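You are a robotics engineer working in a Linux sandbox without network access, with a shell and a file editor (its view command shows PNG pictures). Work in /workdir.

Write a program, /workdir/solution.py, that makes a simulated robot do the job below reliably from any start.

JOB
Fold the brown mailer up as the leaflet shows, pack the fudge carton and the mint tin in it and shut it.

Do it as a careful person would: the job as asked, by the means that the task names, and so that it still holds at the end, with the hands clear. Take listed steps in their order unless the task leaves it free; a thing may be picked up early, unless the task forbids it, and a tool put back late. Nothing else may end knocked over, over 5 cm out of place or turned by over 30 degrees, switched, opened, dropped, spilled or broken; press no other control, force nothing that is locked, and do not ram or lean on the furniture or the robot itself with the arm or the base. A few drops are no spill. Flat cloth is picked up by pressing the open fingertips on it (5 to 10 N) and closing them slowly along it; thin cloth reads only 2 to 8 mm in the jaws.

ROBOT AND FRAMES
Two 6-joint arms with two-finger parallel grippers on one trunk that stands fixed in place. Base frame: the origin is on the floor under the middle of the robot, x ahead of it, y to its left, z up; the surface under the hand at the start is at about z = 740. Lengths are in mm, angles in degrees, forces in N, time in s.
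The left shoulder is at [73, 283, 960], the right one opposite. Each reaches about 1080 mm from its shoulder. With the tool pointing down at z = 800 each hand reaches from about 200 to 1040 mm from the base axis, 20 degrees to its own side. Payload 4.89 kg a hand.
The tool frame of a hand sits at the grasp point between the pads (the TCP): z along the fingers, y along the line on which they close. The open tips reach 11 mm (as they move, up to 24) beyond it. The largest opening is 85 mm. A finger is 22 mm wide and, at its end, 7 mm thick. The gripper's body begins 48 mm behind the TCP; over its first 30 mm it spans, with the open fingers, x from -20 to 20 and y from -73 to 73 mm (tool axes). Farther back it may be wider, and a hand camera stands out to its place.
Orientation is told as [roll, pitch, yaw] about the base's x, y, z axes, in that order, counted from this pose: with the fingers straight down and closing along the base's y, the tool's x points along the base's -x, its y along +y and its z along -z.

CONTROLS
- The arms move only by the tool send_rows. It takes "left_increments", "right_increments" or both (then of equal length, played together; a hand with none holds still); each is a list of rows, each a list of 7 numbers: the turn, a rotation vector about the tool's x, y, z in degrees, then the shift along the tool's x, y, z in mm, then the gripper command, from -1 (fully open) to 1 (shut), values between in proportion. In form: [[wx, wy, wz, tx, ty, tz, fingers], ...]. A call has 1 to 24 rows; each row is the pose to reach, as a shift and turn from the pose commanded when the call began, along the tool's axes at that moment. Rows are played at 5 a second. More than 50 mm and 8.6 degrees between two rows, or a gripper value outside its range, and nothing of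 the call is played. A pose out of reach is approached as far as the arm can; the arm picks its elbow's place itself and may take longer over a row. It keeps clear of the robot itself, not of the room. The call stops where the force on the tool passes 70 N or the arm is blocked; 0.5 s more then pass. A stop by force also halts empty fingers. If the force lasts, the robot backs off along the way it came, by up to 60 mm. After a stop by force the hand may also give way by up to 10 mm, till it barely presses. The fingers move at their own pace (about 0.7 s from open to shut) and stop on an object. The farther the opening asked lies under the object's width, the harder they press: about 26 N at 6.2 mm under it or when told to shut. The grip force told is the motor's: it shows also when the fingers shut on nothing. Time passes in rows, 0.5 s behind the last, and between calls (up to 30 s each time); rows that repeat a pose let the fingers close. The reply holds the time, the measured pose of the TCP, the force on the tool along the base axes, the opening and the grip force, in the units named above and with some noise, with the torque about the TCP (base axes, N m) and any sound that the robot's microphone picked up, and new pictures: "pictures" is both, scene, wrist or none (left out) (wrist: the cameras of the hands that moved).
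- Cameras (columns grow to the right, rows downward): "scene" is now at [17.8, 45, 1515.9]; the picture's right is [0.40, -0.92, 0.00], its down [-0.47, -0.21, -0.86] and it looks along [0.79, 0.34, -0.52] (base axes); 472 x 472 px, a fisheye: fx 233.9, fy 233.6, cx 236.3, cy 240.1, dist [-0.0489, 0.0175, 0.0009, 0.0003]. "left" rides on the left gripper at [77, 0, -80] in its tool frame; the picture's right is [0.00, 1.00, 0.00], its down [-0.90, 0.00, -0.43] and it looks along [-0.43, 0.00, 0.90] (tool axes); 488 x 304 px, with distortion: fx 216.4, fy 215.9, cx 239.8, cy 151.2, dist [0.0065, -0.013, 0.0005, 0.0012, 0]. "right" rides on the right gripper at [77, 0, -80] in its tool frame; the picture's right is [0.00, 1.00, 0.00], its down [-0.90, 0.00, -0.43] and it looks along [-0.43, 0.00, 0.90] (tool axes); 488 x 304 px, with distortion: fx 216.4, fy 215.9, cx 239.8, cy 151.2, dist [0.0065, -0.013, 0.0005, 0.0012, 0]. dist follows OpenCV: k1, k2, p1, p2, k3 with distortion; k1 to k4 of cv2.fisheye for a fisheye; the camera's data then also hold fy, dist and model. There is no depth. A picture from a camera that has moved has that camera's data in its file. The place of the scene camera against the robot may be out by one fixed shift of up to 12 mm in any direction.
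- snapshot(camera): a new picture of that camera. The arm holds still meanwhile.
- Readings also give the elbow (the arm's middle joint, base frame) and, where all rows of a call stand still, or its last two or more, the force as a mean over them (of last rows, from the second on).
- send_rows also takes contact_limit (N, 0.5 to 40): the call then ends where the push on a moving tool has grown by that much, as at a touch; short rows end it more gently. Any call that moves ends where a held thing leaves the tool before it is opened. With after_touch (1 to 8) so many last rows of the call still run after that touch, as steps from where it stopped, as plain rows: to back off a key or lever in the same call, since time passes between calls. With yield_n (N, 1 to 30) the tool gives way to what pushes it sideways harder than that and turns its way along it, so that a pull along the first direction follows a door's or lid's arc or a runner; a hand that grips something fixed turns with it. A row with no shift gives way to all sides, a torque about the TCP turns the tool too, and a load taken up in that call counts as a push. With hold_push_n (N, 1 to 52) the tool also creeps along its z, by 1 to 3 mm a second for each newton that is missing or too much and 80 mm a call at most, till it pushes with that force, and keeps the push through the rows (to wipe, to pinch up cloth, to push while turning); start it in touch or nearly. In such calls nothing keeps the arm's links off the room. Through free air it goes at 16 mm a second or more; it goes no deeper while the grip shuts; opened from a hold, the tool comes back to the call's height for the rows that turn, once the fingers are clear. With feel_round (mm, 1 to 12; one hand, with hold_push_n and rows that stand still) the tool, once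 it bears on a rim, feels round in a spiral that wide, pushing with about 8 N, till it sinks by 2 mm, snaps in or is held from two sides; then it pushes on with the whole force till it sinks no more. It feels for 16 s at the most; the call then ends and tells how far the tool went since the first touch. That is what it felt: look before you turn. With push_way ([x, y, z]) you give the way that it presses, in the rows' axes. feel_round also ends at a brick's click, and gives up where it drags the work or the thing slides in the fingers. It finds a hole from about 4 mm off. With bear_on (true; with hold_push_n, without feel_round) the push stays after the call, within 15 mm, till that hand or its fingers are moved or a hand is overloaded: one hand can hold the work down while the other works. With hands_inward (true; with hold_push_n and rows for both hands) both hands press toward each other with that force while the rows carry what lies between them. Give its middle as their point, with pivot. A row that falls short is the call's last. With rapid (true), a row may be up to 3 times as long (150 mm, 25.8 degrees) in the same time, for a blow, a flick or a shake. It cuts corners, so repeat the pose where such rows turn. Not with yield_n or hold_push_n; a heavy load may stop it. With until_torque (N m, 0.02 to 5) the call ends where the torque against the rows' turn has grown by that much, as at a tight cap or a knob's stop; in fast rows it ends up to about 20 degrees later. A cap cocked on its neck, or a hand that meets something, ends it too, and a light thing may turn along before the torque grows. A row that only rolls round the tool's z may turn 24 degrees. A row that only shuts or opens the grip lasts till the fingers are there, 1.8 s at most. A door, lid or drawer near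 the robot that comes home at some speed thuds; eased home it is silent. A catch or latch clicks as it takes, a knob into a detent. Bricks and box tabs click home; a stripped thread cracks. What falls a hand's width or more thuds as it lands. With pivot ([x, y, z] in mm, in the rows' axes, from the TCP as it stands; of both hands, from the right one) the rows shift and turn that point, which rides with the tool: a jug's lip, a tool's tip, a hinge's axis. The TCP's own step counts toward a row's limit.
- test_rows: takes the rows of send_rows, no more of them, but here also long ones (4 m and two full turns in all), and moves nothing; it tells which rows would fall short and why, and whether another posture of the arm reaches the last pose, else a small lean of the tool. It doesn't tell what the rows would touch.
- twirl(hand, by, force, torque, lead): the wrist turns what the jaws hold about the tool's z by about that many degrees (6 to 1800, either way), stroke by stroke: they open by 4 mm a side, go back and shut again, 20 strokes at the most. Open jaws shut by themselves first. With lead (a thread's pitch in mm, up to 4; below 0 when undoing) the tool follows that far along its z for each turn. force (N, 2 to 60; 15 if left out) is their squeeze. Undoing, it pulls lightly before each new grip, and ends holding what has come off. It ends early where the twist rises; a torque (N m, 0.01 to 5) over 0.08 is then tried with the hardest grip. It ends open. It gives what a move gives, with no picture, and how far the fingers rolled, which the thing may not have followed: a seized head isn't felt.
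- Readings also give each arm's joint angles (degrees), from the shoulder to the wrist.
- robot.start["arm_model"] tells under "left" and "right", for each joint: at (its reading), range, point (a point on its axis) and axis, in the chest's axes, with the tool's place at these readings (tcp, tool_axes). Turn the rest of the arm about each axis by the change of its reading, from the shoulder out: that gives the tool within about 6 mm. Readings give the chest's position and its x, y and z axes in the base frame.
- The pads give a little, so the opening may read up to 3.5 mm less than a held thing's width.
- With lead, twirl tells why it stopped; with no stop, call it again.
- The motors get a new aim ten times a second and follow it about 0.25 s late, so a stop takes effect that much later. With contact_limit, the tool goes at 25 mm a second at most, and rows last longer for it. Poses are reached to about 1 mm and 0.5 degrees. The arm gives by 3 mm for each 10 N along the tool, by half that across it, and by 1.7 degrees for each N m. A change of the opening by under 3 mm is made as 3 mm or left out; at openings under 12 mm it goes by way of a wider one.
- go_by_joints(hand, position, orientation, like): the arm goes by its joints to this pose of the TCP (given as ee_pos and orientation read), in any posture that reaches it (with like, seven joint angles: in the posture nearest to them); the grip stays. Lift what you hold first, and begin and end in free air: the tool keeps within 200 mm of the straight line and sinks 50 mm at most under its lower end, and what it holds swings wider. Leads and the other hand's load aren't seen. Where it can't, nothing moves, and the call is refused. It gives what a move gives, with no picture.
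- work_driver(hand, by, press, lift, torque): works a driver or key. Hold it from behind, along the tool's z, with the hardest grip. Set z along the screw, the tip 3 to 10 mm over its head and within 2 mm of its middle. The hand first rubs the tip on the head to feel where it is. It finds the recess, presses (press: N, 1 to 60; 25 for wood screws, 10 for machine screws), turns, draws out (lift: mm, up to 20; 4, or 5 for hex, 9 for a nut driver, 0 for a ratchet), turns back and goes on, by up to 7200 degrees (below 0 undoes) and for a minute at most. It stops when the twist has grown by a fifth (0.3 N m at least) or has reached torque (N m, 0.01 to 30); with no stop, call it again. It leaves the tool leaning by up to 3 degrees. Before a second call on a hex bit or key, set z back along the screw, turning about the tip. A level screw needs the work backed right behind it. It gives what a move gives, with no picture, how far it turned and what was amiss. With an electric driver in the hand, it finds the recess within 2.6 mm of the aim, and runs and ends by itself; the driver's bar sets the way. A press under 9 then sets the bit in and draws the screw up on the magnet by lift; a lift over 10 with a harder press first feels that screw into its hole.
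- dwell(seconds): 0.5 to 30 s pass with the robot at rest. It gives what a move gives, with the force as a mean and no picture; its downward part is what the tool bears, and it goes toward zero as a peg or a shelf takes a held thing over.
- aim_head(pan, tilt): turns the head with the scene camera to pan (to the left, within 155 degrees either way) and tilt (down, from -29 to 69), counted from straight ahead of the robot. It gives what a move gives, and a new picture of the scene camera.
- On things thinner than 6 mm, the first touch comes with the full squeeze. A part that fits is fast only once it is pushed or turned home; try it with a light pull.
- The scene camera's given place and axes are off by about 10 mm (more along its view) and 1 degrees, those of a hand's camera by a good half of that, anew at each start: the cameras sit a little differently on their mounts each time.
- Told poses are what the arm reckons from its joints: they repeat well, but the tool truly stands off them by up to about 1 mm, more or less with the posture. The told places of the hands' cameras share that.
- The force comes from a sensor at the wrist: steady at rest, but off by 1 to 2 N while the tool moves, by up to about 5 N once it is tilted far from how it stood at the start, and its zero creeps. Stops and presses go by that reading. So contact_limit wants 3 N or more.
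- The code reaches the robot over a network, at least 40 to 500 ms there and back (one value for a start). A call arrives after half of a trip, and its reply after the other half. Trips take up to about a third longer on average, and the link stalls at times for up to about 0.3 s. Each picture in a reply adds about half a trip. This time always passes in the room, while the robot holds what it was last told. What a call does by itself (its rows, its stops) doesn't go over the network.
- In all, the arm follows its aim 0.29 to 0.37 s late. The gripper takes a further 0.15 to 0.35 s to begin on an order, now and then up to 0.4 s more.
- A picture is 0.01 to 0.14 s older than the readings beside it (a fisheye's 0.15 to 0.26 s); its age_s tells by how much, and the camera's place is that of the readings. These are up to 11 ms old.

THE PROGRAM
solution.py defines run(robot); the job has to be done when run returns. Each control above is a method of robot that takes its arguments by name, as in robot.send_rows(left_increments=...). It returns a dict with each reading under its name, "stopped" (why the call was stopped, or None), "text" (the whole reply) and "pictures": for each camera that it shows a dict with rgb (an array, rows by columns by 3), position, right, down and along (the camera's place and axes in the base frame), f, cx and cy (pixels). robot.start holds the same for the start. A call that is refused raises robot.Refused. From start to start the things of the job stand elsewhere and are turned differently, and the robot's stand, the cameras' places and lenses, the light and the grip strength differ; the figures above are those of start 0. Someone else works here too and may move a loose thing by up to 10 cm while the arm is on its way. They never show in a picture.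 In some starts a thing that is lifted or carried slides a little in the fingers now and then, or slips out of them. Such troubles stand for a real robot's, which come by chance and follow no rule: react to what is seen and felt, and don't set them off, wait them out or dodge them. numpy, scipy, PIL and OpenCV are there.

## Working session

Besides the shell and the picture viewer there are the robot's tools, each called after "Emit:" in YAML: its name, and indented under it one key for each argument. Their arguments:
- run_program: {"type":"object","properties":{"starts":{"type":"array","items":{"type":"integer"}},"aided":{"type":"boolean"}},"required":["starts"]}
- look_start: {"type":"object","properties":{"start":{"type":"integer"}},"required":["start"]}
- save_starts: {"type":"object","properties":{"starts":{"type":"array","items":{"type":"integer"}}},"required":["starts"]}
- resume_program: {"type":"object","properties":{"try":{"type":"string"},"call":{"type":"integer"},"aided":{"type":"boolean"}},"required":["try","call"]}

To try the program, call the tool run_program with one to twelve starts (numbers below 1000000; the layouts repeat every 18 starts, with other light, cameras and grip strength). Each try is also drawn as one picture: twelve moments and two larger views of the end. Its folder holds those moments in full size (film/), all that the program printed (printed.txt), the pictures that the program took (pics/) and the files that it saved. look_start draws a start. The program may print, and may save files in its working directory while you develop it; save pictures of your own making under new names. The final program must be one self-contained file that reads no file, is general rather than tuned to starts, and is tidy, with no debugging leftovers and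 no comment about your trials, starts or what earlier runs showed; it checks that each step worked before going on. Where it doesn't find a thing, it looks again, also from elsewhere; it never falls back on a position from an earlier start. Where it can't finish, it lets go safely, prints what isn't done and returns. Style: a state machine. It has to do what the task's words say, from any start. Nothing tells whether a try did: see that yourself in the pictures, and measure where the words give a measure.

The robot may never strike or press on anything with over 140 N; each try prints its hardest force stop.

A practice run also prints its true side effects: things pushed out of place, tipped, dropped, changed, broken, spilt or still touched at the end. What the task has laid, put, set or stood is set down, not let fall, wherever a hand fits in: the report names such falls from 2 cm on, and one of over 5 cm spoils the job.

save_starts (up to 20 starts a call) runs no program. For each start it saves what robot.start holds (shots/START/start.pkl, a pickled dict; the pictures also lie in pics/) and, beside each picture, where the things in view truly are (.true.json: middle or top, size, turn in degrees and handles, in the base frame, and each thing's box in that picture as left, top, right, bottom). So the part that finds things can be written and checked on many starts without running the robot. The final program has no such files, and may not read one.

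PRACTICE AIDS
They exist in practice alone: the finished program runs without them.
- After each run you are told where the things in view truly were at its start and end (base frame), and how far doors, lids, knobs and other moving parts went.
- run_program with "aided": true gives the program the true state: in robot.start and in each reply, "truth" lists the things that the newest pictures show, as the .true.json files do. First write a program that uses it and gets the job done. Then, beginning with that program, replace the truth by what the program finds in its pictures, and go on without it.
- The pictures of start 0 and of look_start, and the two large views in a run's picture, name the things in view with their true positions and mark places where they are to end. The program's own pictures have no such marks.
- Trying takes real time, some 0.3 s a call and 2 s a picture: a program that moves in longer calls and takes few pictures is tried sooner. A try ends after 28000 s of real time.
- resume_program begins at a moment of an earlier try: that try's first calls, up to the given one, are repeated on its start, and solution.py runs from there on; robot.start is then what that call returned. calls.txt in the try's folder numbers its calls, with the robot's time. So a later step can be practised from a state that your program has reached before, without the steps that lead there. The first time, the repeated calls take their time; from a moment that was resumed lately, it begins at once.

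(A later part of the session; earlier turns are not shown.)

```bash
cd /workdir/dev && cat src/c_hands.py src/e_aims.py
```

```text
# ------------------------------------------------------------------------------------------------ the hands

HANDS = ("left", "right")
OPEN, SHUT = 85.0, 0.0
FINGER = 6.6                                        # thickness of a fingertip
TOOL_DOWN = np.diag([-1.0, 1.0, -1.0])
EASY_ROLL = {"left": -25, "right": 25}              # the roll that puts the wrist in the middle of its range

# A waypoint: the point between the ends of the fingers, the tool's axes, the opening. None keeps a part.
Aim = namedtuple("Aim", "tip axes gap", defaults=(None, None, None))
STAY = Aim()


def tip_length(gap):
    """How far the fingertips reach beyond the TCP; they swing on links."""
    return np.sqrt(57.15 ** 2 - (gap / 2 - 4.9) ** 2) - 33.2


def pointing(camera, lean=0, toward=0):
    """Tool axes with the camera at one azimuth and the wrist leaning toward another."""
    return turned(heading(toward + 90) * lean) @ turned(Z * (camera - 180)) @ TOOL_DOWN


def pointing_from(wrist, closing):
    """Tool axes from the direction toward the wrist and the line on which the fingers close."""
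    z = -unit(wrist)
    y = unit(closing - z * (z @ closing))
    return np.column_stack([np.cross(y, z), y, z])


def backed(aim, distance, gap=None):
    """The same aim, drawn back along the fingers."""
    return Aim(aim.tip - aim.axes[:, 2] * distance, aim.axes, gap)


def opened(aim, gap):
    """The aim at which the hand stands still while its shut fingers open."""
    return backed(aim, tip_length(SHUT) - tip_length(gap), gap)


def lean_and_roll(axes, hand):
    wrist = -axes[:, 2]
    normal = np.cross(Z, wrist)
    lean = normal / max(norm(normal), 1e-9) * np.degrees(np.arctan2(norm(normal), wrist[2]))
    camera = turned(-lean) @ axes[:, 0]
    roll = np.degrees(np.arctan2(-camera[1], -camera[0]))
    return lean, EASY_ROLL[hand] + wrap(roll - EASY_ROLL[hand])


def turning(start, end, hand):
    """The size of a turn and its course over 0..1; a wide roll goes the way that the wrist can go."""
    (lean0, roll0), (lean1, roll1) = lean_and_roll(start, hand), lean_and_roll(end, hand)
    if abs(roll1 - roll0) <= 45:
        whole = rotation_vector(start.T @ end)
        return norm(whole), lambda t: start @ turned(whole * t)
    swing = norm(lean1 - lean0)
    return (1.1 * np.hypot(swing, abs(roll1 - roll0) + 0.3 * swing),
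            lambda t: turned(lean0 + (lean1 - lean0) * t) @ turned(Z * (roll0 + (roll1 - roll0) * t)) @ TOOL_DOWN)


def stretch(points, side):
    """How far points lie from the shoulder on the right (1) or left (-1) side, seen from above."""
    return norm(points[..., :2] - vec(73, -283 * side))


def tool_pose(reply, hand):
    axes = Rotation.from_euler("xyz", reply[hand + "_orientation"], degrees=True).as_matrix() @ TOOL_DOWN
    return vec(*reply[hand + "_ee_pos"]), axes


def hand_parts(reply, hand):
    """The corners of convex parts that enclose a hand, in the base frame."""
    place, axes = tool_pose(reply, hand)
    half, tip = reply[hand + "_finger_gap"] / 2, tip_length(reply[hand + "_finger_gap"])
    parts = [((-20, 20), [(y, z) for y in (-45, 45) for z in (-66, -100)]),
             ((-58, 97), [(y, z) for y in (-20, 20) for z in (-85, -126)]),
             ((-40, 40), [(y, z) for y in (-40, 40) for z in (-100, -300)])]
    for side in (1, -1):
        finger = [(half, tip), (half + 7, tip), (half + 14, tip - 8), (half + 14, tip - 45), (half, tip - 45)]
        links = [(half, tip - 38), (half + 30, tip - 45), (68, -66), (68, -95), (5, -78)]
        parts += [((-width, width), [(side * y, z) for y, z in part]) for width, part in ((11, finger), (19, links))]
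    return [place + np.array([(x, y, z) for x in xs for y, z in part]) @ axes.T for xs, part in parts]


class Hands:
    """Plays waypoints as rows and keeps the readings."""

    def __init__(self, robot):
        self.robot, self.reply = robot, robot.start
        self.told = {hand: tool_pose(self.reply, hand) for hand in HANDS}
        self.gap = {hand: min(OPEN, self.opening(hand)) for hand in HANDS}
        self.bias = dict.fromkeys(HANDS, np.zeros(3))
        self.events = Counter()

    def call(self, control, **arguments):
        self.reply = {**self.reply, **getattr(self.robot, control)(**arguments)}
        self.events["click"] += self.reply["text"].count("click")
        return self.reply

    def opening(self, hand):
        return self.reply[hand + "_finger_gap"]

    def force(self, hand, frame):
        return (vec(*self.reply[hand + "_contact_force"]) - self.bias[hand]) @ frame.axes

    def settle(self, hand):
        """In free air and at rest: take the readings as the commanded pose and as zero force."""
        self.told[hand] = tool_pose(self.reply, hand)
        self.bias[hand] = vec(*self.reply[hand + "_contact_force"])

    def aim(self, hand, frame, measured=False):
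        place, axes = tool_pose(self.reply, hand) if measured else self.told[hand]
        tip = place + axes[:, 2] * tip_length(self.gap[hand])
        return Aim(frame.from_base(tip), frame.axes.T @ axes @ frame.flip, self.gap[hand])

    def rows_through(self, frame, paths, step, turn):
        """For each hand the TCP's place, axes and opening at each row; the hands pass waypoints together."""
        at = {hand: self.aim(hand, frame) for hand in paths}
        rows = {hand: [] for hand in paths}
        for index in range(max(len(path) for path in paths.values())):
            legs, count = {}, 1
            for hand, path in paths.items():
                given = path[min(index, len(path) - 1)]
                goal = Aim(*(old if new is None else np.array(new, float) for old, new in zip(at[hand], given)))
                size, course = turning(*(frame.axes @ aim.axes @ frame.flip for aim in (at[hand], goal)), hand)
                count = max(count, int(np.ceil(max(norm(goal.tip - at[hand].tip) / step, size / turn) - 1e-6)))
                legs[hand] = (at[hand], goal, course)
                at[hand] = goal
            for hand, (start, goal, course) in legs.items():
                for t in np.arange(1, count + 1) / count:
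                    axes, gap = course(t), start.gap + (goal.gap - start.gap) * t
                    tip = frame.to_base(start.tip + (goal.tip - start.tip) * t)
                    rows[hand].append((tip - axes[:, 2] * tip_length(gap), axes, float(gap)))
        return rows

    def increment(self, hand, place, axes, gap):
        told_place, told_axes = self.told[hand]
        shift = (place - told_place) @ told_axes
        return [*rotation_vector(told_axes.T @ axes).tolist(), *shift.tolist(), 1 - 2 * gap / OPEN]

    def move(self, frame, paths, step=40, turn=8, touch=None, carrying=False):
        """Follow the paths at so many mm and degrees a row. False: a touch or a lost load ended it early."""
        rows = self.rows_through(frame, paths, step, turn)
        done, count = 0, len(next(iter(rows.values())))
        while done < count:
            parts = {hand: rows[hand][done:done + 24] for hand in rows}
            arguments = {hand + "_increments": [self.increment(hand, *row) for row in part]
                         for hand, part in parts.items()}
            if touch:
                arguments["contact_limit"] = touch
            stopped = self.call("send_rows", **arguments)["stopped"]
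            if not stopped:
                for hand, part in parts.items():
                    self.told[hand], self.gap[hand] = part[-1][:2], part[-1][2]
                done += 24
                continue
            found = re.search(r"row (\d+)", stopped)
            played = min(max(int(found.group(1)), 1), count - done) if found else 1
            self.told = {hand: tool_pose(self.reply, hand) for hand in HANDS}
            self.gap.update({hand: part[played - 1][2] for hand, part in parts.items()})
            lost = "left the tool" in stopped
            if lost and not carrying:
                done += played
            elif lost or touch:
                return False
            else:
                raise Trouble(stopped)
        return True


# ---------------------------------------------------------------------------- where the fingers meet the card

def nose(axes, normal):
    """From the tip's middle to the corner of the shut fingers that bears on a face with this normal."""
    a = -normal @ axes
    size = np.hypot(a[0], a[2])
    return axes @ vec(6.5 * np.tanh(8 * a[0]) + 4.5 * a[0] / size, FINGER * np.tanh(8 * a[1]), 4.5 * (a[2] / size - 1))


def bearing(point, normal, axes):
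    """Shut fingers on a face of the card; the point lies inside the card."""
    return Aim(point + normal * CARD / 2 - nose(axes, normal), axes, SHUT)


def shifted(aim, shift):
    return aim._replace(tip=aim.tip + shift)


def pinning(side):
    """Tool axes in the base frame for a hand that leans to its own side, with the camera looking inward."""
    return pointing(-90 * side, 15, -90 * side)


def front_pinch(angle, floor=0):
    """The front wall pinched to move the blank; the floor may be swung up about the back crease."""
    crease = vec(30, HALF_DEPTH, CARD / 2) + raised(-Y, floor) * 2 * HALF_DEPTH
    return Aim(crease + raised(-Y, floor + angle) * 28, pointing(0, 90 - floor - angle, -90), SHUT)


def front_hold(angle=88):
    """The front wall pinched by a hand that keeps clear of the +x side."""
    tip = vec(-36, -HALF_DEPTH, CARD / 2) + raised(-Y, angle) * 28
    return Aim(tip, turned(X * (90 - angle)) @ pointing(180, 18, 180), SHUT)


def back_push(angle):
    lean = np.interp(angle, (55, 70, 90, 120, 160), (53, 55, 50, 37, 26))
    point = vec(20, HALF_DEPTH, CARD / 2) + raised(Y, angle) * 45
    return bearing(point, raised(Y, angle - 90), pointing(90, lean, 90))


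def ear_push(end, wall, angle, reach, loose):
    """A push on the front (end -1) or back (end 1) ear; a wall that nothing holds leans away under it."""
    wall += loose * 6 * (8.4 + 0.42 * angle) * cos(angle) / reach * (angle > 0)
    up, inward = raised(Y * end, wall), raised(Y * end, wall + 90)
    point = vec(EAR_CREASE, HALF_DEPTH * end, CARD / 2) + up * 18 + (X * cos(angle) + inward * sin(angle)) * reach
    return bearing(point, X * sin(angle) - inward * cos(angle), pointing(-90, 45, -18 * (end > 0)))


def back_ear_pinch(wall):
    point = vec(EAR_CREASE + 0.6, HALF_DEPTH, CARD / 2) + raised(Y, wall) * 32 + raised(Y, wall + 90) * 27
    return Aim(point, turned(X * (wall - 70)) @ pointing(-90), SHUT)


def inner_push(outer, bend, lean):
    """A push on the inner wall, which stands bent by so much against the outer one."""
    point = (vec(HALF_WIDTH, 8, CARD / 2) + raised(X, outer) * WALL + raised(X, outer + bend / 2) * RIDGE
             + raised(X, outer + bend) * 42)
    aim = bearing(point, raised(X, outer + bend - 90), pointing(180, lean, 0))
    return aim._replace(tip=vec(aim.tip[0], 8, aim.tip[2]))


def rolling(height, lean, gap, outer=90):
    """The end of the outer finger's pad on the outer wall, the other finger over the inner wall."""
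    point = vec(HALF_WIDTH, 0, CARD / 2) + raised(X, outer) * (height - CARD / 2) + raised(X, outer - 90) * CARD / 2
    return Aim(point - raised(X, -lean) * gap / 2, pointing(-90, lean, 0), gap)


def side_pinch():
    """The finished side wall on the -x side, pinched to hold the box."""
    return Aim(vec(-85, -22, 40), pointing(-90, 22, -90), SHUT)


def wing_pinch(lid, angle):
    """Here and below, lid is the lid's slope: 90 upright, 180 shut."""
    along, inward = raised(Y, lid), raised(Y, lid + 90)
    outward = X * cos(angle) + inward * sin(angle)
    axes = pointing_from(outward * cos(35) + along * sin(35), inward * cos(angle) - X * sin(angle))
    return Aim(LID_HINGE + X * WING_CREASE + outward * 22 + along * 60, axes, SHUT)


def wing_plough(lid, angle, behind, reach=31):
    """The front finger bears on the wing and folds it over, the rear one stands behind the lid."""
    along, inward = raised(Y, lid), raised(Y, lid + 90)
    across = WING_CREASE + reach * cos(angle) + CARD / 2 * sin(angle) + 4.5
    ahead = reach * sin(angle) - CARD / 2 * cos(angle) - FINGER * np.clip((100 - angle) / 20, 0, 1)
    gap = max(ahead + CARD / 2 + behind, 4)
    axes = pointing_from(X * cos(42) + along * sin(42), inward)
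    return Aim(LID_HINGE + X * across + along * 54 + inward * (ahead - gap / 2), axes, gap)


def flap_pinch(lid, angle, slant):
    """A hand that slants to its side reaches farther."""
    along = raised(Y, lid + angle)
    tip = LID_HINGE + X * (30 - slant / 2) + raised(Y, lid) * LID + along * 24
    return Aim(tip, pointing_from(along * cos(slant) + X * sin(slant), raised(Y, lid + angle + 90)), SHUT)


def straddling(point, slope, gap, finger):
    """The fingers astride the flap's crease, with the end of the front (1) or rear (-1) pad at the point."""
    tip = point + raised(Y, slope - 90) * finger * gap / 2 + raised(Y, slope) * 2
    return Aim(tip, turned(X * (slope - 90)) @ pointing(0, 16, 0), gap)


def flap_push(lid, angle):
    slope, normal = max(110, lid - 36), lid + angle - 90
    point = LID_HINGE + raised(Y, lid) * LID + raised(Y, lid + angle) * 35
    return straddling(point + raised(Y, normal) * (CARD / 2 + FINGER * max(0, sin(slope - normal))), slope, 43, 1)


def lid_push(lid, slope, gap):
    return straddling(LID_HINGE + raised(Y, lid) * (LID - 32) + raised(Y, lid - 90) * CARD / 2, slope, gap, -1)
```

```bash
cd /workdir/dev && sed -n 1,300p src/f_job.py
```

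```text
# -------------------------------------------------------------------------------------------------- the job

ROOM = Frame()
STIFFNESS = 2.3                                     # N for each mm that an aim lies inside what it presses on
PIVOT, SWEEP = vec(0, 43, 0), 235.0                 # the flat blank turns about this point, within this radius
PINS = [vec(side * x, y, CARD / 2) for side in (1, -1)        # the middles of the blank's outer panels
        for x, y in ((183, 0), (108, -80), (108, 80), (100, 178), (25, -84), (25, 243))]
STROKE, SLIP = 100.0, 0.2                           # of a dragging fingertip: its longest way, the share lost
GRIP_HEIGHT = 11.0                                  # a shallow grip keeps the fingers' links above the walls


def hand_of(side):
    return "right" if side > 0 else "left"


class Job:
    """The state machine. Each state does a step, checks it and returns the next state."""

    TRIES = 14

    def __init__(self, robot):
        self.robot, self.hands, self.eyes = robot, Hands(robot), Eyes()
        self.carton, self.tin = Item("fudge carton", (95, 40, 18), 1), Item("mint tin", (76, 49, 18), -1)
        self.table = self.box = self.load = None
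        self.side = 1
        self.done = set()
        self.tries = Counter()

    def run(self, state="survey"):
        try:
            while state:
                self.tries[state, self.side] += 1
                if self.tries[state, self.side] > self.TRIES:
                    raise Trouble("it did not work in %d tries" % self.TRIES)
                state = self.step(state)
        except (Trouble, self.robot.Refused) as trouble:
            print("Not done: the step '%s' and those after it (%s)." % (state, trouble))
            self.let_go_safely()

    def step(self, state):
        return getattr(self, state)()

    # The hand on the +x side works, the other one holds.

    @property
    def worker(self):
        return hand_of(self.side)

    @property
    def holder(self):
        return hand_of(-self.side)

    @property
    def frame(self):
        return self.box.frame(self.side)

    def work(self, *path, **options):
        return self.hands.move(self.frame, {self.worker: path}, **options)

    def hold(self, *path, **options):
        return self.hands.move(self.frame, {self.holder: path}, **options)

    def wait(self, seconds):
        self.hands.call("dwell", seconds=seconds)

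    def rest(self, *hands):
        aims = {"left": vec(400, 480, 290), "right": vec(400, -480, 290)}
        self.hands.move(ROOM, {hand: [Aim(aims[hand], pointing(180), OPEN)] for hand in hands})

    def pinch(self, hand, aim, gap, distance, via=()):
        """Come along the fingers with this opening and shut them. True if card is between them."""
        self.hands.move(self.frame, {hand: [*via, backed(aim, distance, gap), STAY]})
        self.hands.settle(hand)
        self.hands.move(self.frame, {hand: [opened(aim, gap), aim, STAY, STAY]}, step=20)
        return self.hands.opening(hand) > CARD / 2

    def release(self, hand, distance, gap=40, then=()):
        aim = opened(self.hands.aim(hand, self.frame), gap)
        self.hands.move(self.frame, {hand: [aim, STAY, STAY, backed(aim, distance), *then]}, step=25)

    def press(self, frame, aims, force):
        """Bring shut fingertips down at these aims and press."""
        self.hands.move(frame, {hand: [shifted(aim, Z * 8), STAY] for hand, aim in aims.items()})
        for hand in aims:
            self.hands.settle(hand)
        self.hands.move(frame, {hand: [aim, shifted(aim, -Z * force / STIFFNESS)] for hand, aim in aims.items()},
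                        step=5)
        return all(self.hands.force(hand, frame)[2] > force / 3 for hand in aims)

    def views(self, *hands):
        return [self.eyes.view(self.hands.call("snapshot", camera=hand), hand) for hand in hands]

    def overlook(self, *free):
        """Look at the mailer from above the working side and find its place and these creases."""
        self.work(Aim((60, 0, 190), pointing(0), OPEN))
        self.eyes.fit_mailer(self.views(self.worker), self.box, PLACE + free)
        self.hands.settle(self.worker)

    def pair(self, *names):
        return tuple((name, self.side) for name in names)

    # Finding things and making room

    def survey(self):
        self.rest(*HANDS)
        for pan in (0, 25, -25):
            picture = self.hands.call("aim_head", pan=pan, tilt=45)["pictures"]["scene"]
            self.table, self.box = self.eyes.survey(picture, (self.carton, self.tin))
            if self.box:
                return "clear_table"
        return "survey"

    def start_place(self):
        """Where the first walls are folded: the front wall faces the holding hand."""
        side = 1 if cos(self.box["yaw"]) < 0 else -1
        return side, vec(self.table.edge + 140, 50 * side, 90 + 90 * side)

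    def work_place(self):
        """Where the rest is done: the front wall faces the robot."""
        return vec(max(self.table.edge + 100, min(620, self.table.edge + 180)), 0, -90)

    def clear_table(self):
        """Set aside what lies where the blank will be dragged and turned."""
        start = self.box.frame().to_base(PIVOT)
        goal = Frame(*self.start_place()[1]).to_base(PIVOT)
        swept = np.vstack([np.linspace(start, goal, 12), Frame(*self.work_place()).origin])

        def room(point):
            return norm(swept - point).min() - SWEEP

        for item, other in ((self.carton, self.tin), (self.tin, self.carton)):
            if room(item.middle()) < 60:
                self.side = 1 if item.state["y"] < 0 else -1
                spots = [spot for spot in self.table.spots() if spot[1] * self.side < 0]
                spots = [spot for spot in spots if norm(spot - other.middle()) > 140]
                wanted = vec(self.table.edge + 170, -380 * self.side, TABLE)
                spot = min(spots, key=lambda spot: norm(spot - wanted) + 10 * max(0, 85 - room(spot)))
                if self.pick(item, 1):
                    self.carry(item, Frame(*spot[:2], -90, self.side), [], Aim((0, 0, 0), pointing(-90)))
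                self.find(item)
                self.rest(self.worker)
                return "clear_table"
        return "line_up"

    def line_up(self):
        """Look at the blank with both hands; go on if it lies at its starting place."""
        middle = ROOM.from_base(self.box.frame().to_base(PIVOT))
        self.hands.move(ROOM, {hand: [Aim(middle + vec(0, -110 * side, 190), pinning(side), SHUT), STAY]
                               for side, hand in ((side, hand_of(side)) for side in (1, -1))})
        if not self.eyes.fit_mailer(self.views(*HANDS), self.box, PLACE):
            return "survey"
        self.side, goal = self.start_place()
        if abs(wrap(goal[2] - self.box["yaw"])) > 6 or norm(goal[:2] - self.box.place()[:2]) > 20:
            return "drag"
        return "front_wall" if "calibrated" in self.done else "calibrate"

    def drag(self):
        """Drag and turn the blank under two fingertips, pressed on panels that lie far apart."""
        goal, yaw, force = self.start_place()[1], self.box["yaw"], 9
        start = self.box.frame().to_base(PIVOT)
        way, whole_turn = Frame(*goal).to_base(PIVOT) - start, 1.2 * wrap(goal[2] - yaw)
        for turn in whole_turn * vec(1, 0.4, 0):
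            share = STROKE / max(STROKE, np.hypot(norm(way), 200 * np.radians(turn)))
            tracks = np.array([[ROOM.from_base(start + way * t) + turned(Z * (yaw + turn * t)) @ (pin - PIVOT)
                                for t in np.linspace(0, share, 6)] for pin in PINS])
            tracks -= SLIP / 2 * (tracks[:, -1:] - tracks[:, :1])
            tracks = tracks[tracks[:, :, 0].min(1) > self.table.edge + 50]
            right, left = (5 * np.maximum(stretch(tracks, side).max(1) - 840, 0) for side in (1, -1))
            apart = (tracks[None, :, :, 1] - tracks[:, None, :, 1]).min(2) - right[:, None] - left[None, :]
            if apart.max() > 150:
                break
        paths = {hand_of(side): [bearing(point, Z, pinning(side)) for point in tracks[index]]
                 for side, index in zip((1, -1), np.unravel_index(apart.argmax(), apart.shape))}
        self.hands.move(ROOM, {hand: [shifted(path[0], Z * 60)] for hand, path in paths.items()})
        if self.press(ROOM, {hand: path[0] for hand, path in paths.items()}, force):
            self.hands.move(ROOM, {hand: [shifted(aim, -Z * force / STIFFNESS) for aim in path] + [STAY]
                                   for hand, path in paths.items()}, step=14)
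            yaw += turn * share * (1 - SLIP)
            self.box.put(*(start + way * share * (1 - SLIP) - turned(Z * yaw) @ PIVOT)[:2], yaw)
        self.hands.move(ROOM, {hand: [shifted(self.hands.aim(hand, ROOM), Z * 40)] for hand in HANDS}, step=20)
        return "line_up"

    def calibrate(self):
        """Find how each hand's camera sits on its mount, from views of the flat blank."""
        self.rest(*HANDS)
        for side in (1, -1):
            hand, views = hand_of(side), []
            frame = Frame(*self.box.frame().to_base((0, 79, 0))[:2], -90, side)
            for tip, camera in (((20, -60, 230), -90), ((0, -40, 120), -45), ((70, 0, 200), 0), ((30, 10, 160), 50)):
                self.hands.move(frame, {hand: [Aim(tip, pointing(camera), OPEN), STAY]})
                views += self.views(hand)
            self.rest(hand)
            if not self.eyes.calibrate(views, self.box):
                return "survey"
        self.done.add("calibrated")
        return "line_up"

    # Leaflet, picture 2: front and back wall

    def front_wall(self):
        """Lift the front edge by friction, get a finger under it and pinch the wall."""
        pin = bearing(vec(30, 30, CARD / 2), Z, pointing(0, 15, 90))
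        edge, upright = vec(30, FRONT_EDGE, 0), pointing(0)
        self.hands.move(self.frame, {self.worker: [shifted(pin, Z * 70)],
                                     self.holder: [Aim(edge + vec(0, -13, 60), upright, SHUT)]})
        self.press(self.frame, {self.worker: pin}, 30)
        self.hold(Aim(edge + vec(0, -13, 4)), STAY)
        self.hands.settle(self.holder)
        self.hold(Aim(edge + vec(0, -13, -0.5)), STAY, Aim(edge + vec(0, 9 - FINGER, -0.5)), STAY, step=4)
        crease = vec(30, self.hands.aim(self.holder, self.frame, measured=True).tip[1] + FINGER + 58, 0)
        arc = [Aim(crease + raised(-Y, angle) * 53.5 - Y * FINGER) for angle in np.linspace(0, 50, 13)[1:]]
        self.hold(*arc, STAY, step=6)
        aim = front_pinch(45)
        self.hold(shifted(arc[-1], vec(0, -10, 4)), shifted(arc[-1], vec(0, -46, 0)), step=12)
        self.hold(shifted(aim, vec(0, -55, 30))._replace(gap=32), Aim(aim.tip - Y * 50))
        self.hold(Aim(aim.tip), STAY, Aim(gap=SHUT), STAY, STAY, step=8)
        self.work(shifted(pin, Z * 12), shifted(pin, Z * 90), step=25)
        if self.hands.opening(self.holder) < CARD / 2:
            self.release(self.holder, 90)
            return "line_up"
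        self.box["front"] = 45
        return "back_wall"

    def back_wall(self):
        """Crease the back wall by swinging the floor up against it, then push it well over."""
        pin = bearing(vec(-10, 90, CARD / 2), Z, pointing(0, 48, 90))
        self.work(shifted(pin, Z * 90))
        self.press(self.frame, {self.worker: pin}, 20)
        self.hold(*(front_pinch(*at) for at in ((45, 20), (40, 45), (28, 70), (18, 90), (2, 112))), step=14, turn=5)
        self.wait(4)
        self.hold(*(front_pinch(*at) for at in ((15, 90), (25, 70), (30, 58))), step=14, turn=5)
        self.work(*(shifted(pin, shift) for shift in (vec(0, 0, 8), vec(0, 170, 140), vec(0, 330, 140))))
        self.hold(*(front_pinch(*at) for at in ((38, 40), (50, 20), (58, 0))), STAY, step=14, turn=5)
        self.work(Aim((20, 300, 60), pointing(90, 55, 90)), Aim((20, 150, 38)), STAY)
        self.hands.settle(self.worker)
        self.work(back_push(55), step=12)
        self.work(*(back_push(angle) for angle in (70, 90, 105, 120, 135, 152)), step=8, turn=5)
        self.wait(8)
        self.work(*(back_push(angle) for angle in (135, 120, 105, 90, 75)), Aim((20, 200, 45)), step=10, turn=5)
        self.work(Aim((20, 300, 200)))
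        self.rest(self.worker)
        self.box.state.update(back=88, lid=-15)
        return "turn_to_front"

    def turn_to_front(self):
        """Turn the front wall to the robot, crease it well and let go."""
        self.hold(front_pinch(70), front_pinch(84))
        self.box.put(*self.work_place())
        self.hold(front_pinch(84), STAY, step=20, turn=5)
        self.hold(*(shifted(front_pinch(angle), -Z) for angle in (100, 112, 124)))
        self.wait(3)
        self.hold(*(shifted(front_pinch(angle), -Z) for angle in (105, 88, 72)), STAY)
        self.release(self.holder, 90, 50)
        self.box["front"] = 72
        return "take_hold"

    def take_hold(self):
        """Pinch the front wall so as to hold the box for the other hand."""
        self.hold(Aim((-110, -70, 190), pointing(180, 18, 180), 60))
        self.overlook("front", "back", "lid")
        if not self.pinch(self.holder, front_hold(self.box["front"]), 60, 90):
            self.release(self.holder, 90, 60)
            return "take_hold"
        self.hold(front_hold((self.box["front"] + 88) / 2), front_hold(), STAY)
        self.box["front"] = 88
        self.overlook("back", "lid")
        return "ears"

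    def hand_over(self):
        """The working hand takes the front wall, the other one lets go of it and works from now on."""
        self.side = -self.side
        if not self.pinch(self.holder, front_hold(), 40, 110):
            raise Trouble("the front wall was not where it should be")
        self.release(self.worker, 110)

    # Picture 3: ears

    def ears(self):
        for end, name, wall in ((-1, "front ear", "front"), (1, "back ear", "back")):
            def push(angle, reach):
                return ear_push(end, self.box[wall] - 3 * (end > 0), angle, reach, end > 0)

            first = push(-22, 38)
            self.work(shifted(first, vec(70, 0, 120)), shifted(first, vec(45, 0, 60)), STAY)
            self.hands.settle(self.worker)
            self.work(shifted(first, vec(30, 0, 5)), first, step=25)
            course = ((0, 38), (20, 38), (40, 38), (60, 38), (80, 36), (100, 32), (120, 32), (135, 34))
            self.work(*(push(*at) for at in course), push(157, 36), step=10)
            self.wait(5)
            self.work(*(push(*at) for at in course[:2:-1]), Aim((150, end * 10, 70)), step=15)
            self.box[name, self.side] = 92
        self.overlook("back", "lid", *self.pair("front ear", "back ear"))
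        self.done.add(("ears", self.side))
        if ("ears", -self.side) not in self.done:
            self.hand_over()
            self.overlook("back", "lid")
            return "ears"
        return "straighten"

    def straighten(self):
```

```bash
cd /workdir/dev && sed -n 300,580p src/f_job.py
```

```text
    def straighten(self):
        """Pull the back wall upright by its ear."""
        wall = self.box["back"]
        self.pinch(self.worker, back_ear_pinch(wall), 36, 80)
        self.work(back_ear_pinch((wall + 93) / 2), back_ear_pinch(93), STAY, step=5, turn=3)
        self.release(self.worker, 70, 30)
        self.box["back"] = 88
        self.overlook("back", "lid", *self.pair("back ear"))
        return "outer_wall"

    # Pictures 4 and 5: side walls

    def outer_wall(self):
        """Tip the box to get a finger under the side, then raise the side and bend its inner wall over."""
        level, tip = front_hold(), turned(Y * -5)
        tipped = Aim(tip @ (level.tip + X * HALF_WIDTH) - X * HALF_WIDTH, tip @ level.axes)
        self.hands.move(self.frame, {self.holder: [tipped], self.worker: [Aim((270, 8, 80), pointing(180, 45, 0), SHUT)]})
        self.work(Aim((235, 8, 12)), Aim((206, 8, 8)), STAY, step=12)
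        self.hands.move(self.frame, {self.holder: [level, STAY], self.worker: [Aim((200, 8, 24))]}, step=5, turn=2)
        course = ((14, 32, 45), (22, 45, 45), (35, 56, 45), (50, 64, 42), (66, 70, 25), (82, 72, 12), (91, 90, 5))
        self.work(*(inner_push(*at) for at in course), inner_push(84, 112, 5), turn=5, step=8)
        self.wait(4)
        course = ((82, 62, 12), (66, 54, 25), (52, 46, 35))
        self.work(*(inner_push(*at) for at in course), Aim((200, 8, 110)), step=12, turn=5)
        self.work(Aim((200, 0, 170)))
        self.box.state.update(zip(self.pair("outer", "ridge", "inner"), (50, 52, 5)))
        self.overlook("back", "lid", *self.pair("outer", "ridge"))
        self.done.add(("outer wall", self.side))
        if ("outer wall", -self.side) not in self.done:
            self.hand_over()
            self.overlook("back", "lid")
            return "outer_wall"
        return "inner_wall"

    def inner_wall(self):
        """Stand the outer wall up with one finger and roll the inner wall down with the other."""
        self.work(Aim((230, 0, 170)), Aim((177, 0, 146), pointing(-90, 57, 0), OPEN), Aim((147, 0, 92)), STAY)
        self.hands.settle(self.worker)
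        self.work(*(rolling(54.4, 57, OPEN, outer) for outer in (36, 52, 64, 76, 84, 90)), STAY, step=8)
        clicks = self.hands.events["click"]
        course = ((55, 57, 68), (55, 57, 52), (55, 40, 50), (55, 25, 50), (53, 10, 51), (43, 0, 52), (30, 0, 45),
                  (20, 0, 35), (14, 0, 26), (12, 0, 18))
        self.work(*(rolling(*at) for at in course), step=4, turn=4)
        self.work(rolling(12, 0, 9.5), STAY, Aim(gap=4), STAY, STAY, Aim(gap=14), STAY, STAY, STAY, step=2)
        if self.hands.events["click"] == clicks:
            self.seat_tabs()
        self.work(Aim(gap=25), STAY, STAY, STAY)
        self.work(backed(self.hands.aim(self.worker, self.frame), 100))
        self.box.state.update(zip(self.pair("outer", "ridge", "inner", "front ear", "back ear"), (90, 88, 92, 90, 90)))
        self.overlook("back", "lid", *self.pair("outer"))
        if self.box["outer", self.side] < 80:
            return "inner_wall"
        self.done.add(("inner wall", self.side))
        if ("inner wall", -self.side) not in self.done:
            self.hand_over()
            self.overlook("back", "lid")
            return "inner_wall"
        self.release(self.holder, 130)
        return "pack_carton"

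    def seat_tabs(self):
        """Press the wall's ridge down with the palm till the tabs drop into their slots."""
        clicks, tilted = self.hands.events["click"], pointing(-90, 40, -90)
        self.work(Aim((84.8, 15, 26), pointing(-90, 20, -90)), Aim((84.8, 34, 25), tilted), step=4, turn=4)
        self.work(Aim((84.8, 34, 1)), STAY, STAY, step=2)
        for gap in (4, 14, 4, 14, 4, 20):
            if self.hands.events["click"] == clicks:
                self.work(Aim(gap=gap), STAY, STAY, STAY)

    # Packing

    def find(self, item):
        """Look at an item from above with the working hand."""
        far = np.clip((stretch(item.middle(), self.side) - 780) / 5, 0, 30)
        axes = pointing(180, far, 180)
        self.hands.move(ROOM, {self.worker: [Aim(ROOM.from_base(item.middle()) + vec(-2 * far, 0, 130), axes, OPEN), STAY]})
        return self.eyes.fit_item(self.views(self.worker), item)

    def draw_in(self, item, way):
        """Drag an item along the table under one fingertip."""
        pin = Aim(ROOM.from_base(item.middle()) + Z * (item.size[2] + 1), pointing(180, 30, 180), SHUT)
        self.hands.move(ROOM, {self.worker: [shifted(pin, Z * 60)]})
        if self.press(ROOM, {self.worker: pin}, 7):
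            self.hands.move(ROOM, {self.worker: [shifted(self.hands.aim(self.worker, ROOM), way), STAY]}, step=12)
            item.state.update(zip("xy", item.middle() + way))
        self.hands.move(ROOM, {self.worker: [shifted(self.hands.aim(self.worker, ROOM), Z * 60)]})

    def pick(self, item, across):
        """Grip an item across its length (0) or width (1). True if it is in the fingers."""
        hand = self.worker
        if not self.find(item):
            raise Trouble("the %s is not to be seen" % item.name)
        if stretch(item.middle(), self.side) > 860:
            self.draw_in(item, -X * (stretch(item.middle(), self.side) - 760))
            return False
        width = item.size[across]
        for height in (45, 35):
            frame = Frame(**item.state)
            roll = EASY_ROLL[hand] + wrap(item.state["yaw"] + 90 * (1 - across) - EASY_ROLL[hand], 180)
            axes = pointing(roll + 180 - item.state["yaw"])
            self.hands.move(frame, {hand: [Aim(Z * height, axes, min(OPEN, width + 30)), STAY]})
            if height > 40 and not self.eyes.fit_item(self.views(hand), item):
                return False
        self.hands.settle(hand)
        grip = Aim(Z * GRIP_HEIGHT, axes)
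        if self.hands.move(frame, {hand: [grip]}, touch=8):
            self.hands.move(frame, {hand: [Aim(gap=width + 8), STAY, Aim(gap=width - 2.5), STAY, STAY, STAY]})
            if abs(self.hands.opening(hand) - width + 1) < 3 and self.hands.reply[hand + "_grasp_force"] > 3:
                self.load = item
                return True
        self.hands.move(frame, {hand: [Aim(gap=min(OPEN, width + 30)), STAY, STAY, Aim(Z * 100)]})
        return False

    def carry(self, item, frame, way, goal):
        """Take the held item over these waypoints and set it down with its middle at the goal."""
        hand, width = self.worker, self.hands.gap[self.worker] + 2.5
        lift = shifted(self.hands.aim(hand, frame), Z * 14)
        arrived = self.hands.move(frame, {hand: [lift, *way, shifted(goal, Z * (GRIP_HEIGHT + 12)), STAY]}, step=25, carrying=True)
        if arrived:
            self.hands.settle(hand)
            self.hands.move(frame, {hand: [shifted(goal, Z * (GRIP_HEIGHT - 1))]}, touch=4, carrying=True)
            self.hands.move(frame, {hand: [Aim(gap=min(OPEN, width + 3.5)), STAY, STAY, STAY]})
        self.load = None
        here = self.hands.aim(hand, frame)
        item.state.update(zip("xy", frame.to_base(here.tip)))
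        self.hands.move(frame, {hand: [Aim(vec(*here.tip[:2], 130))]}, step=25)
        return arrived

    def pack(self, item, across, y):
        """Set an item down in the box, lengthwise from side to side."""
        self.side = 1 if item.state["y"] < self.box["y"] else -1
        self.rest(self.holder)
        self.overlook("lid")
        if not self.pick(item, across):
            return False
        axes = pointing(0 if across else -90)
        start = self.frame.from_base(item.middle())
        beside = [Aim((200, -20, GRIP_HEIGHT + 14), axes)] if start[0] > 200 else []
        rise = Aim(vec(*(beside[0].tip if beside else start)[:2], 88))
        way = [*beside, rise, Aim((0, y, 88), axes)]
        if not self.carry(item, self.frame, way, Aim(vec(0, y, CARD), axes)):
            return False
        item.foot, item.state["yaw"] = CARD, self.box["yaw"]
        return True

    def pack_carton(self):
        return "push_carton" if self.pack(self.carton, 1, 0) else "pack_carton"

    def push_carton(self):
        """Slide the carton to the back wall with two fingertips, while the other hand holds the box down."""
        self.overlook("lid")
        self.eyes.fit_item(self.views(self.worker), self.carton)
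        pin = bearing(vec(-85, 0, CARD / 2 + WALL), Z, pointing(180, 40, 180))
        self.hands.move(self.frame, {self.holder: [shifted(pin, vec(-80, 0, 80)), shifted(pin, Z * 30)],
                                     self.worker: [Aim((0, -36, 130), pointing(-90, 6, 90), 44)]})
        self.press(self.frame, {self.holder: pin}, 10)
        self.hands.settle(self.worker)
        self.work(Aim((0, -36, 10)), step=15)
        self.work(Aim((0, 1, 10)), STAY, step=5)
        self.work(Aim((0, -8, 12)), Aim((0, -20, 130)))
        self.hold(shifted(pin, Z * 20), shifted(pin, vec(-100, 0, 80)))
        self.rest(self.holder)
        self.carton.state.update(zip("xy", self.frame.to_base((0, 31, 0))))
        self.overlook("lid")
        self.eyes.fit_item(self.views(self.worker), self.carton)
        self.rest(self.worker)
        return "pack_tin"

    def pack_tin(self):
        if not self.pack(self.tin, 0, -19):
            return "pack_tin"
        self.overlook("lid")
        self.eyes.fit_item(self.views(self.worker), self.tin)
        self.rest(self.worker)
        self.side = -1
        return "wing"

    # Pictures 6 and 7: wings, flap and lid

    def lid_slope(self):
        return self.box["back"] + self.box["lid"]

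    def wing(self):
        """Turn a wing in by a pinch, then plough it nearly flat so that it stays at a right angle."""
        self.overlook("lid", "flap")
        self.work(Aim((200, -20, 190), pointing(-90)))
        grip = side_pinch()
        if not self.pinch(self.holder, grip, 40, 70, via=[shifted(backed(grip, 110, 40), vec(-20, 0, 20))]):
            raise Trouble("the side wall was not where it should be")
        self.box.put(*self.work_place())
        self.hold(grip, STAY, step=10, turn=4)
        self.work(Aim((200, -20, 190), pointing(-90)))
        lid = self.lid_slope()
        flat = wing_pinch(lid, 0)
        self.pinch(self.worker, flat, 60, 70, via=[shifted(backed(flat, 70, 60), vec(30, -60, 60))])
        self.work(*(wing_pinch(lid, angle) for angle in (20, 40, 60, 80, 95, 108)), *[STAY] * 4)
        self.work(wing_pinch(lid, 84), wing_pinch(lid, 60))
        self.release(self.worker, 60, 30, then=[backed(wing_plough(lid, 50, 12), 50, wing_plough(lid, 50, 12).gap), STAY])
        self.hands.settle(self.worker)
        course = ((50, 12), (62, 12), (75, 11), (90, 10), (105, 8), (120, 4), (135, 0), (150, 0), (160, 0))
        self.work(*(wing_plough(lid, *at) for at in course), step=5)
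        self.wait(4)
        away = [wing_plough(lid, *at) for at in ((145, 1, 33), (130, 3, 38), (115, 6, 48), (100, 10, 60))]
        self.work(*away, backed(away[-1], 80), step=12)
        self.work(Aim((220, -30, 200), pointing(-60, 20, 0)))
        self.box["wing", self.side] = 92
        self.eyes.fit_mailer(self.views(self.worker), self.box, ("lid", *self.pair("wing")))
        self.done.add(("wing", self.side))
        if ("wing", -self.side) not in self.done:
            self.release(self.holder, 90, then=[Aim((-200, -20, 190), pointing(-90))])
            self.rest(self.worker)
            self.side = -self.side
            return "wing"
        return "flap"

    def flap(self):
        """Crease the flap by a pinch and lead the lid part of the way down."""
        def grip(lid, angle):
            return flap_pinch(lid, angle, np.interp(self.box["x"], (600, 720), (0, 35)))

        lid = self.lid_slope()
        flat = grip(lid, 0)
        self.pinch(self.worker, flat, 60, 60, via=[Aim(backed(flat, 60).tip + vec(50, -20, 10), pointing(0), 60)])
        course = zip(np.linspace(lid, 64, 5)[1:], (30, 60, 85, 108))
        self.work(*(grip(*at) for at in course), *[STAY] * 4)
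        self.work(*(grip(*at) for at in ((70, 85), (80, 60), (91, 54), (102, 50))), STAY)
        self.release(self.holder, 60, then=[Aim((-220, -20, 170), pointing(-135))])
        self.work(*(grip(*at) for at in ((115, 45), (128, 37), (138, 30))), step=15)
        self.wait(3)
        self.work(grip(126, 41), grip(113, 51), step=25)
        self.release(self.worker, 76, then=[Aim((120, -90, 230), pointing(-90, 20, -90))])
        self.box.state.update(lid=113 - self.box["back"], flap=50)
        return "shut"

    def shut(self):
        """With one hand behind the box, steer the flap in behind the front wall and press the lid home."""
        self.work(Aim((190, -20, 170), pointing(0, 20, 0), OPEN), STAY)
        self.eyes.fit_mailer(self.views(*HANDS), self.box, PLACE + ("lid", "flap"))
        lid, flap = self.lid_slope(), self.box["flap"]
        backstop = turned(Y * -20) @ pointing(102, 14, 90)
        self.hold(Aim((-180, 70, 150), pointing(135), SHUT), Aim((0, 100, 110), backstop), Aim((0, 85, 48)), STAY, step=30)
        self.hands.settle(self.holder)
        self.hold(Aim((0, 66.5, 48)), STAY, step=8)
        first = flap_push(lid, flap)
        self.work(Aim((150, -80, 200), pointing(-45, 25, -45), first.gap), shifted(first, vec(0, -10, 40)), STAY)
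        self.hands.settle(self.worker)
        course = ((128, flap + 2), (136, 68), (140, 84), (143, 98), (146, 111), (152, 112), (158, 111))
        self.work(first, *(flap_push(*at) for at in course), STAY, step=4)
        course = ((159, 122, 56), (162, 115, 66), (170, 105, 70), (178, 100, 70), (183, 100, 70))
        self.work(*(lid_push(*at) for at in course), step=4)
        self.wait(5)
        self.work(shifted(lid_push(*course[-1]), Z * 20), Aim((150, -60, 170)), step=20)
        self.hold(Aim((0, 85, 48)), Aim((0, 100, 110)), Aim((-200, 60, 150), pointing(150)))
        self.rest(self.holder)
        self.box.state.update(lid=90, flap=90)
        self.overlook("lid")
        self.rest(self.worker)
        return None

    def let_go_safely(self):
        """Set down what is carried, open both hands and raise them."""
        try:
            if self.load:
                here = self.hands.aim(self.worker, ROOM)
                self.hands.move(ROOM, {self.worker: [Aim(here.tip * (1, 1, 0) + Z * 5)]}, touch=4, carrying=True)
            for hand in HANDS:
                here = self.hands.aim(hand, ROOM)
                gap = min(OPEN, self.hands.opening(hand) + 15)
                away = backed(here, max(0, 130 - here.tip[2]))
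                self.hands.move(ROOM, {hand: [Aim(gap=gap), STAY, STAY, STAY, away]}, step=20)
        except (Trouble, self.robot.Refused) as trouble:
            print("The hands could not be drawn back (%s)." % trouble)


def run(robot):
    Job(robot).run()
```

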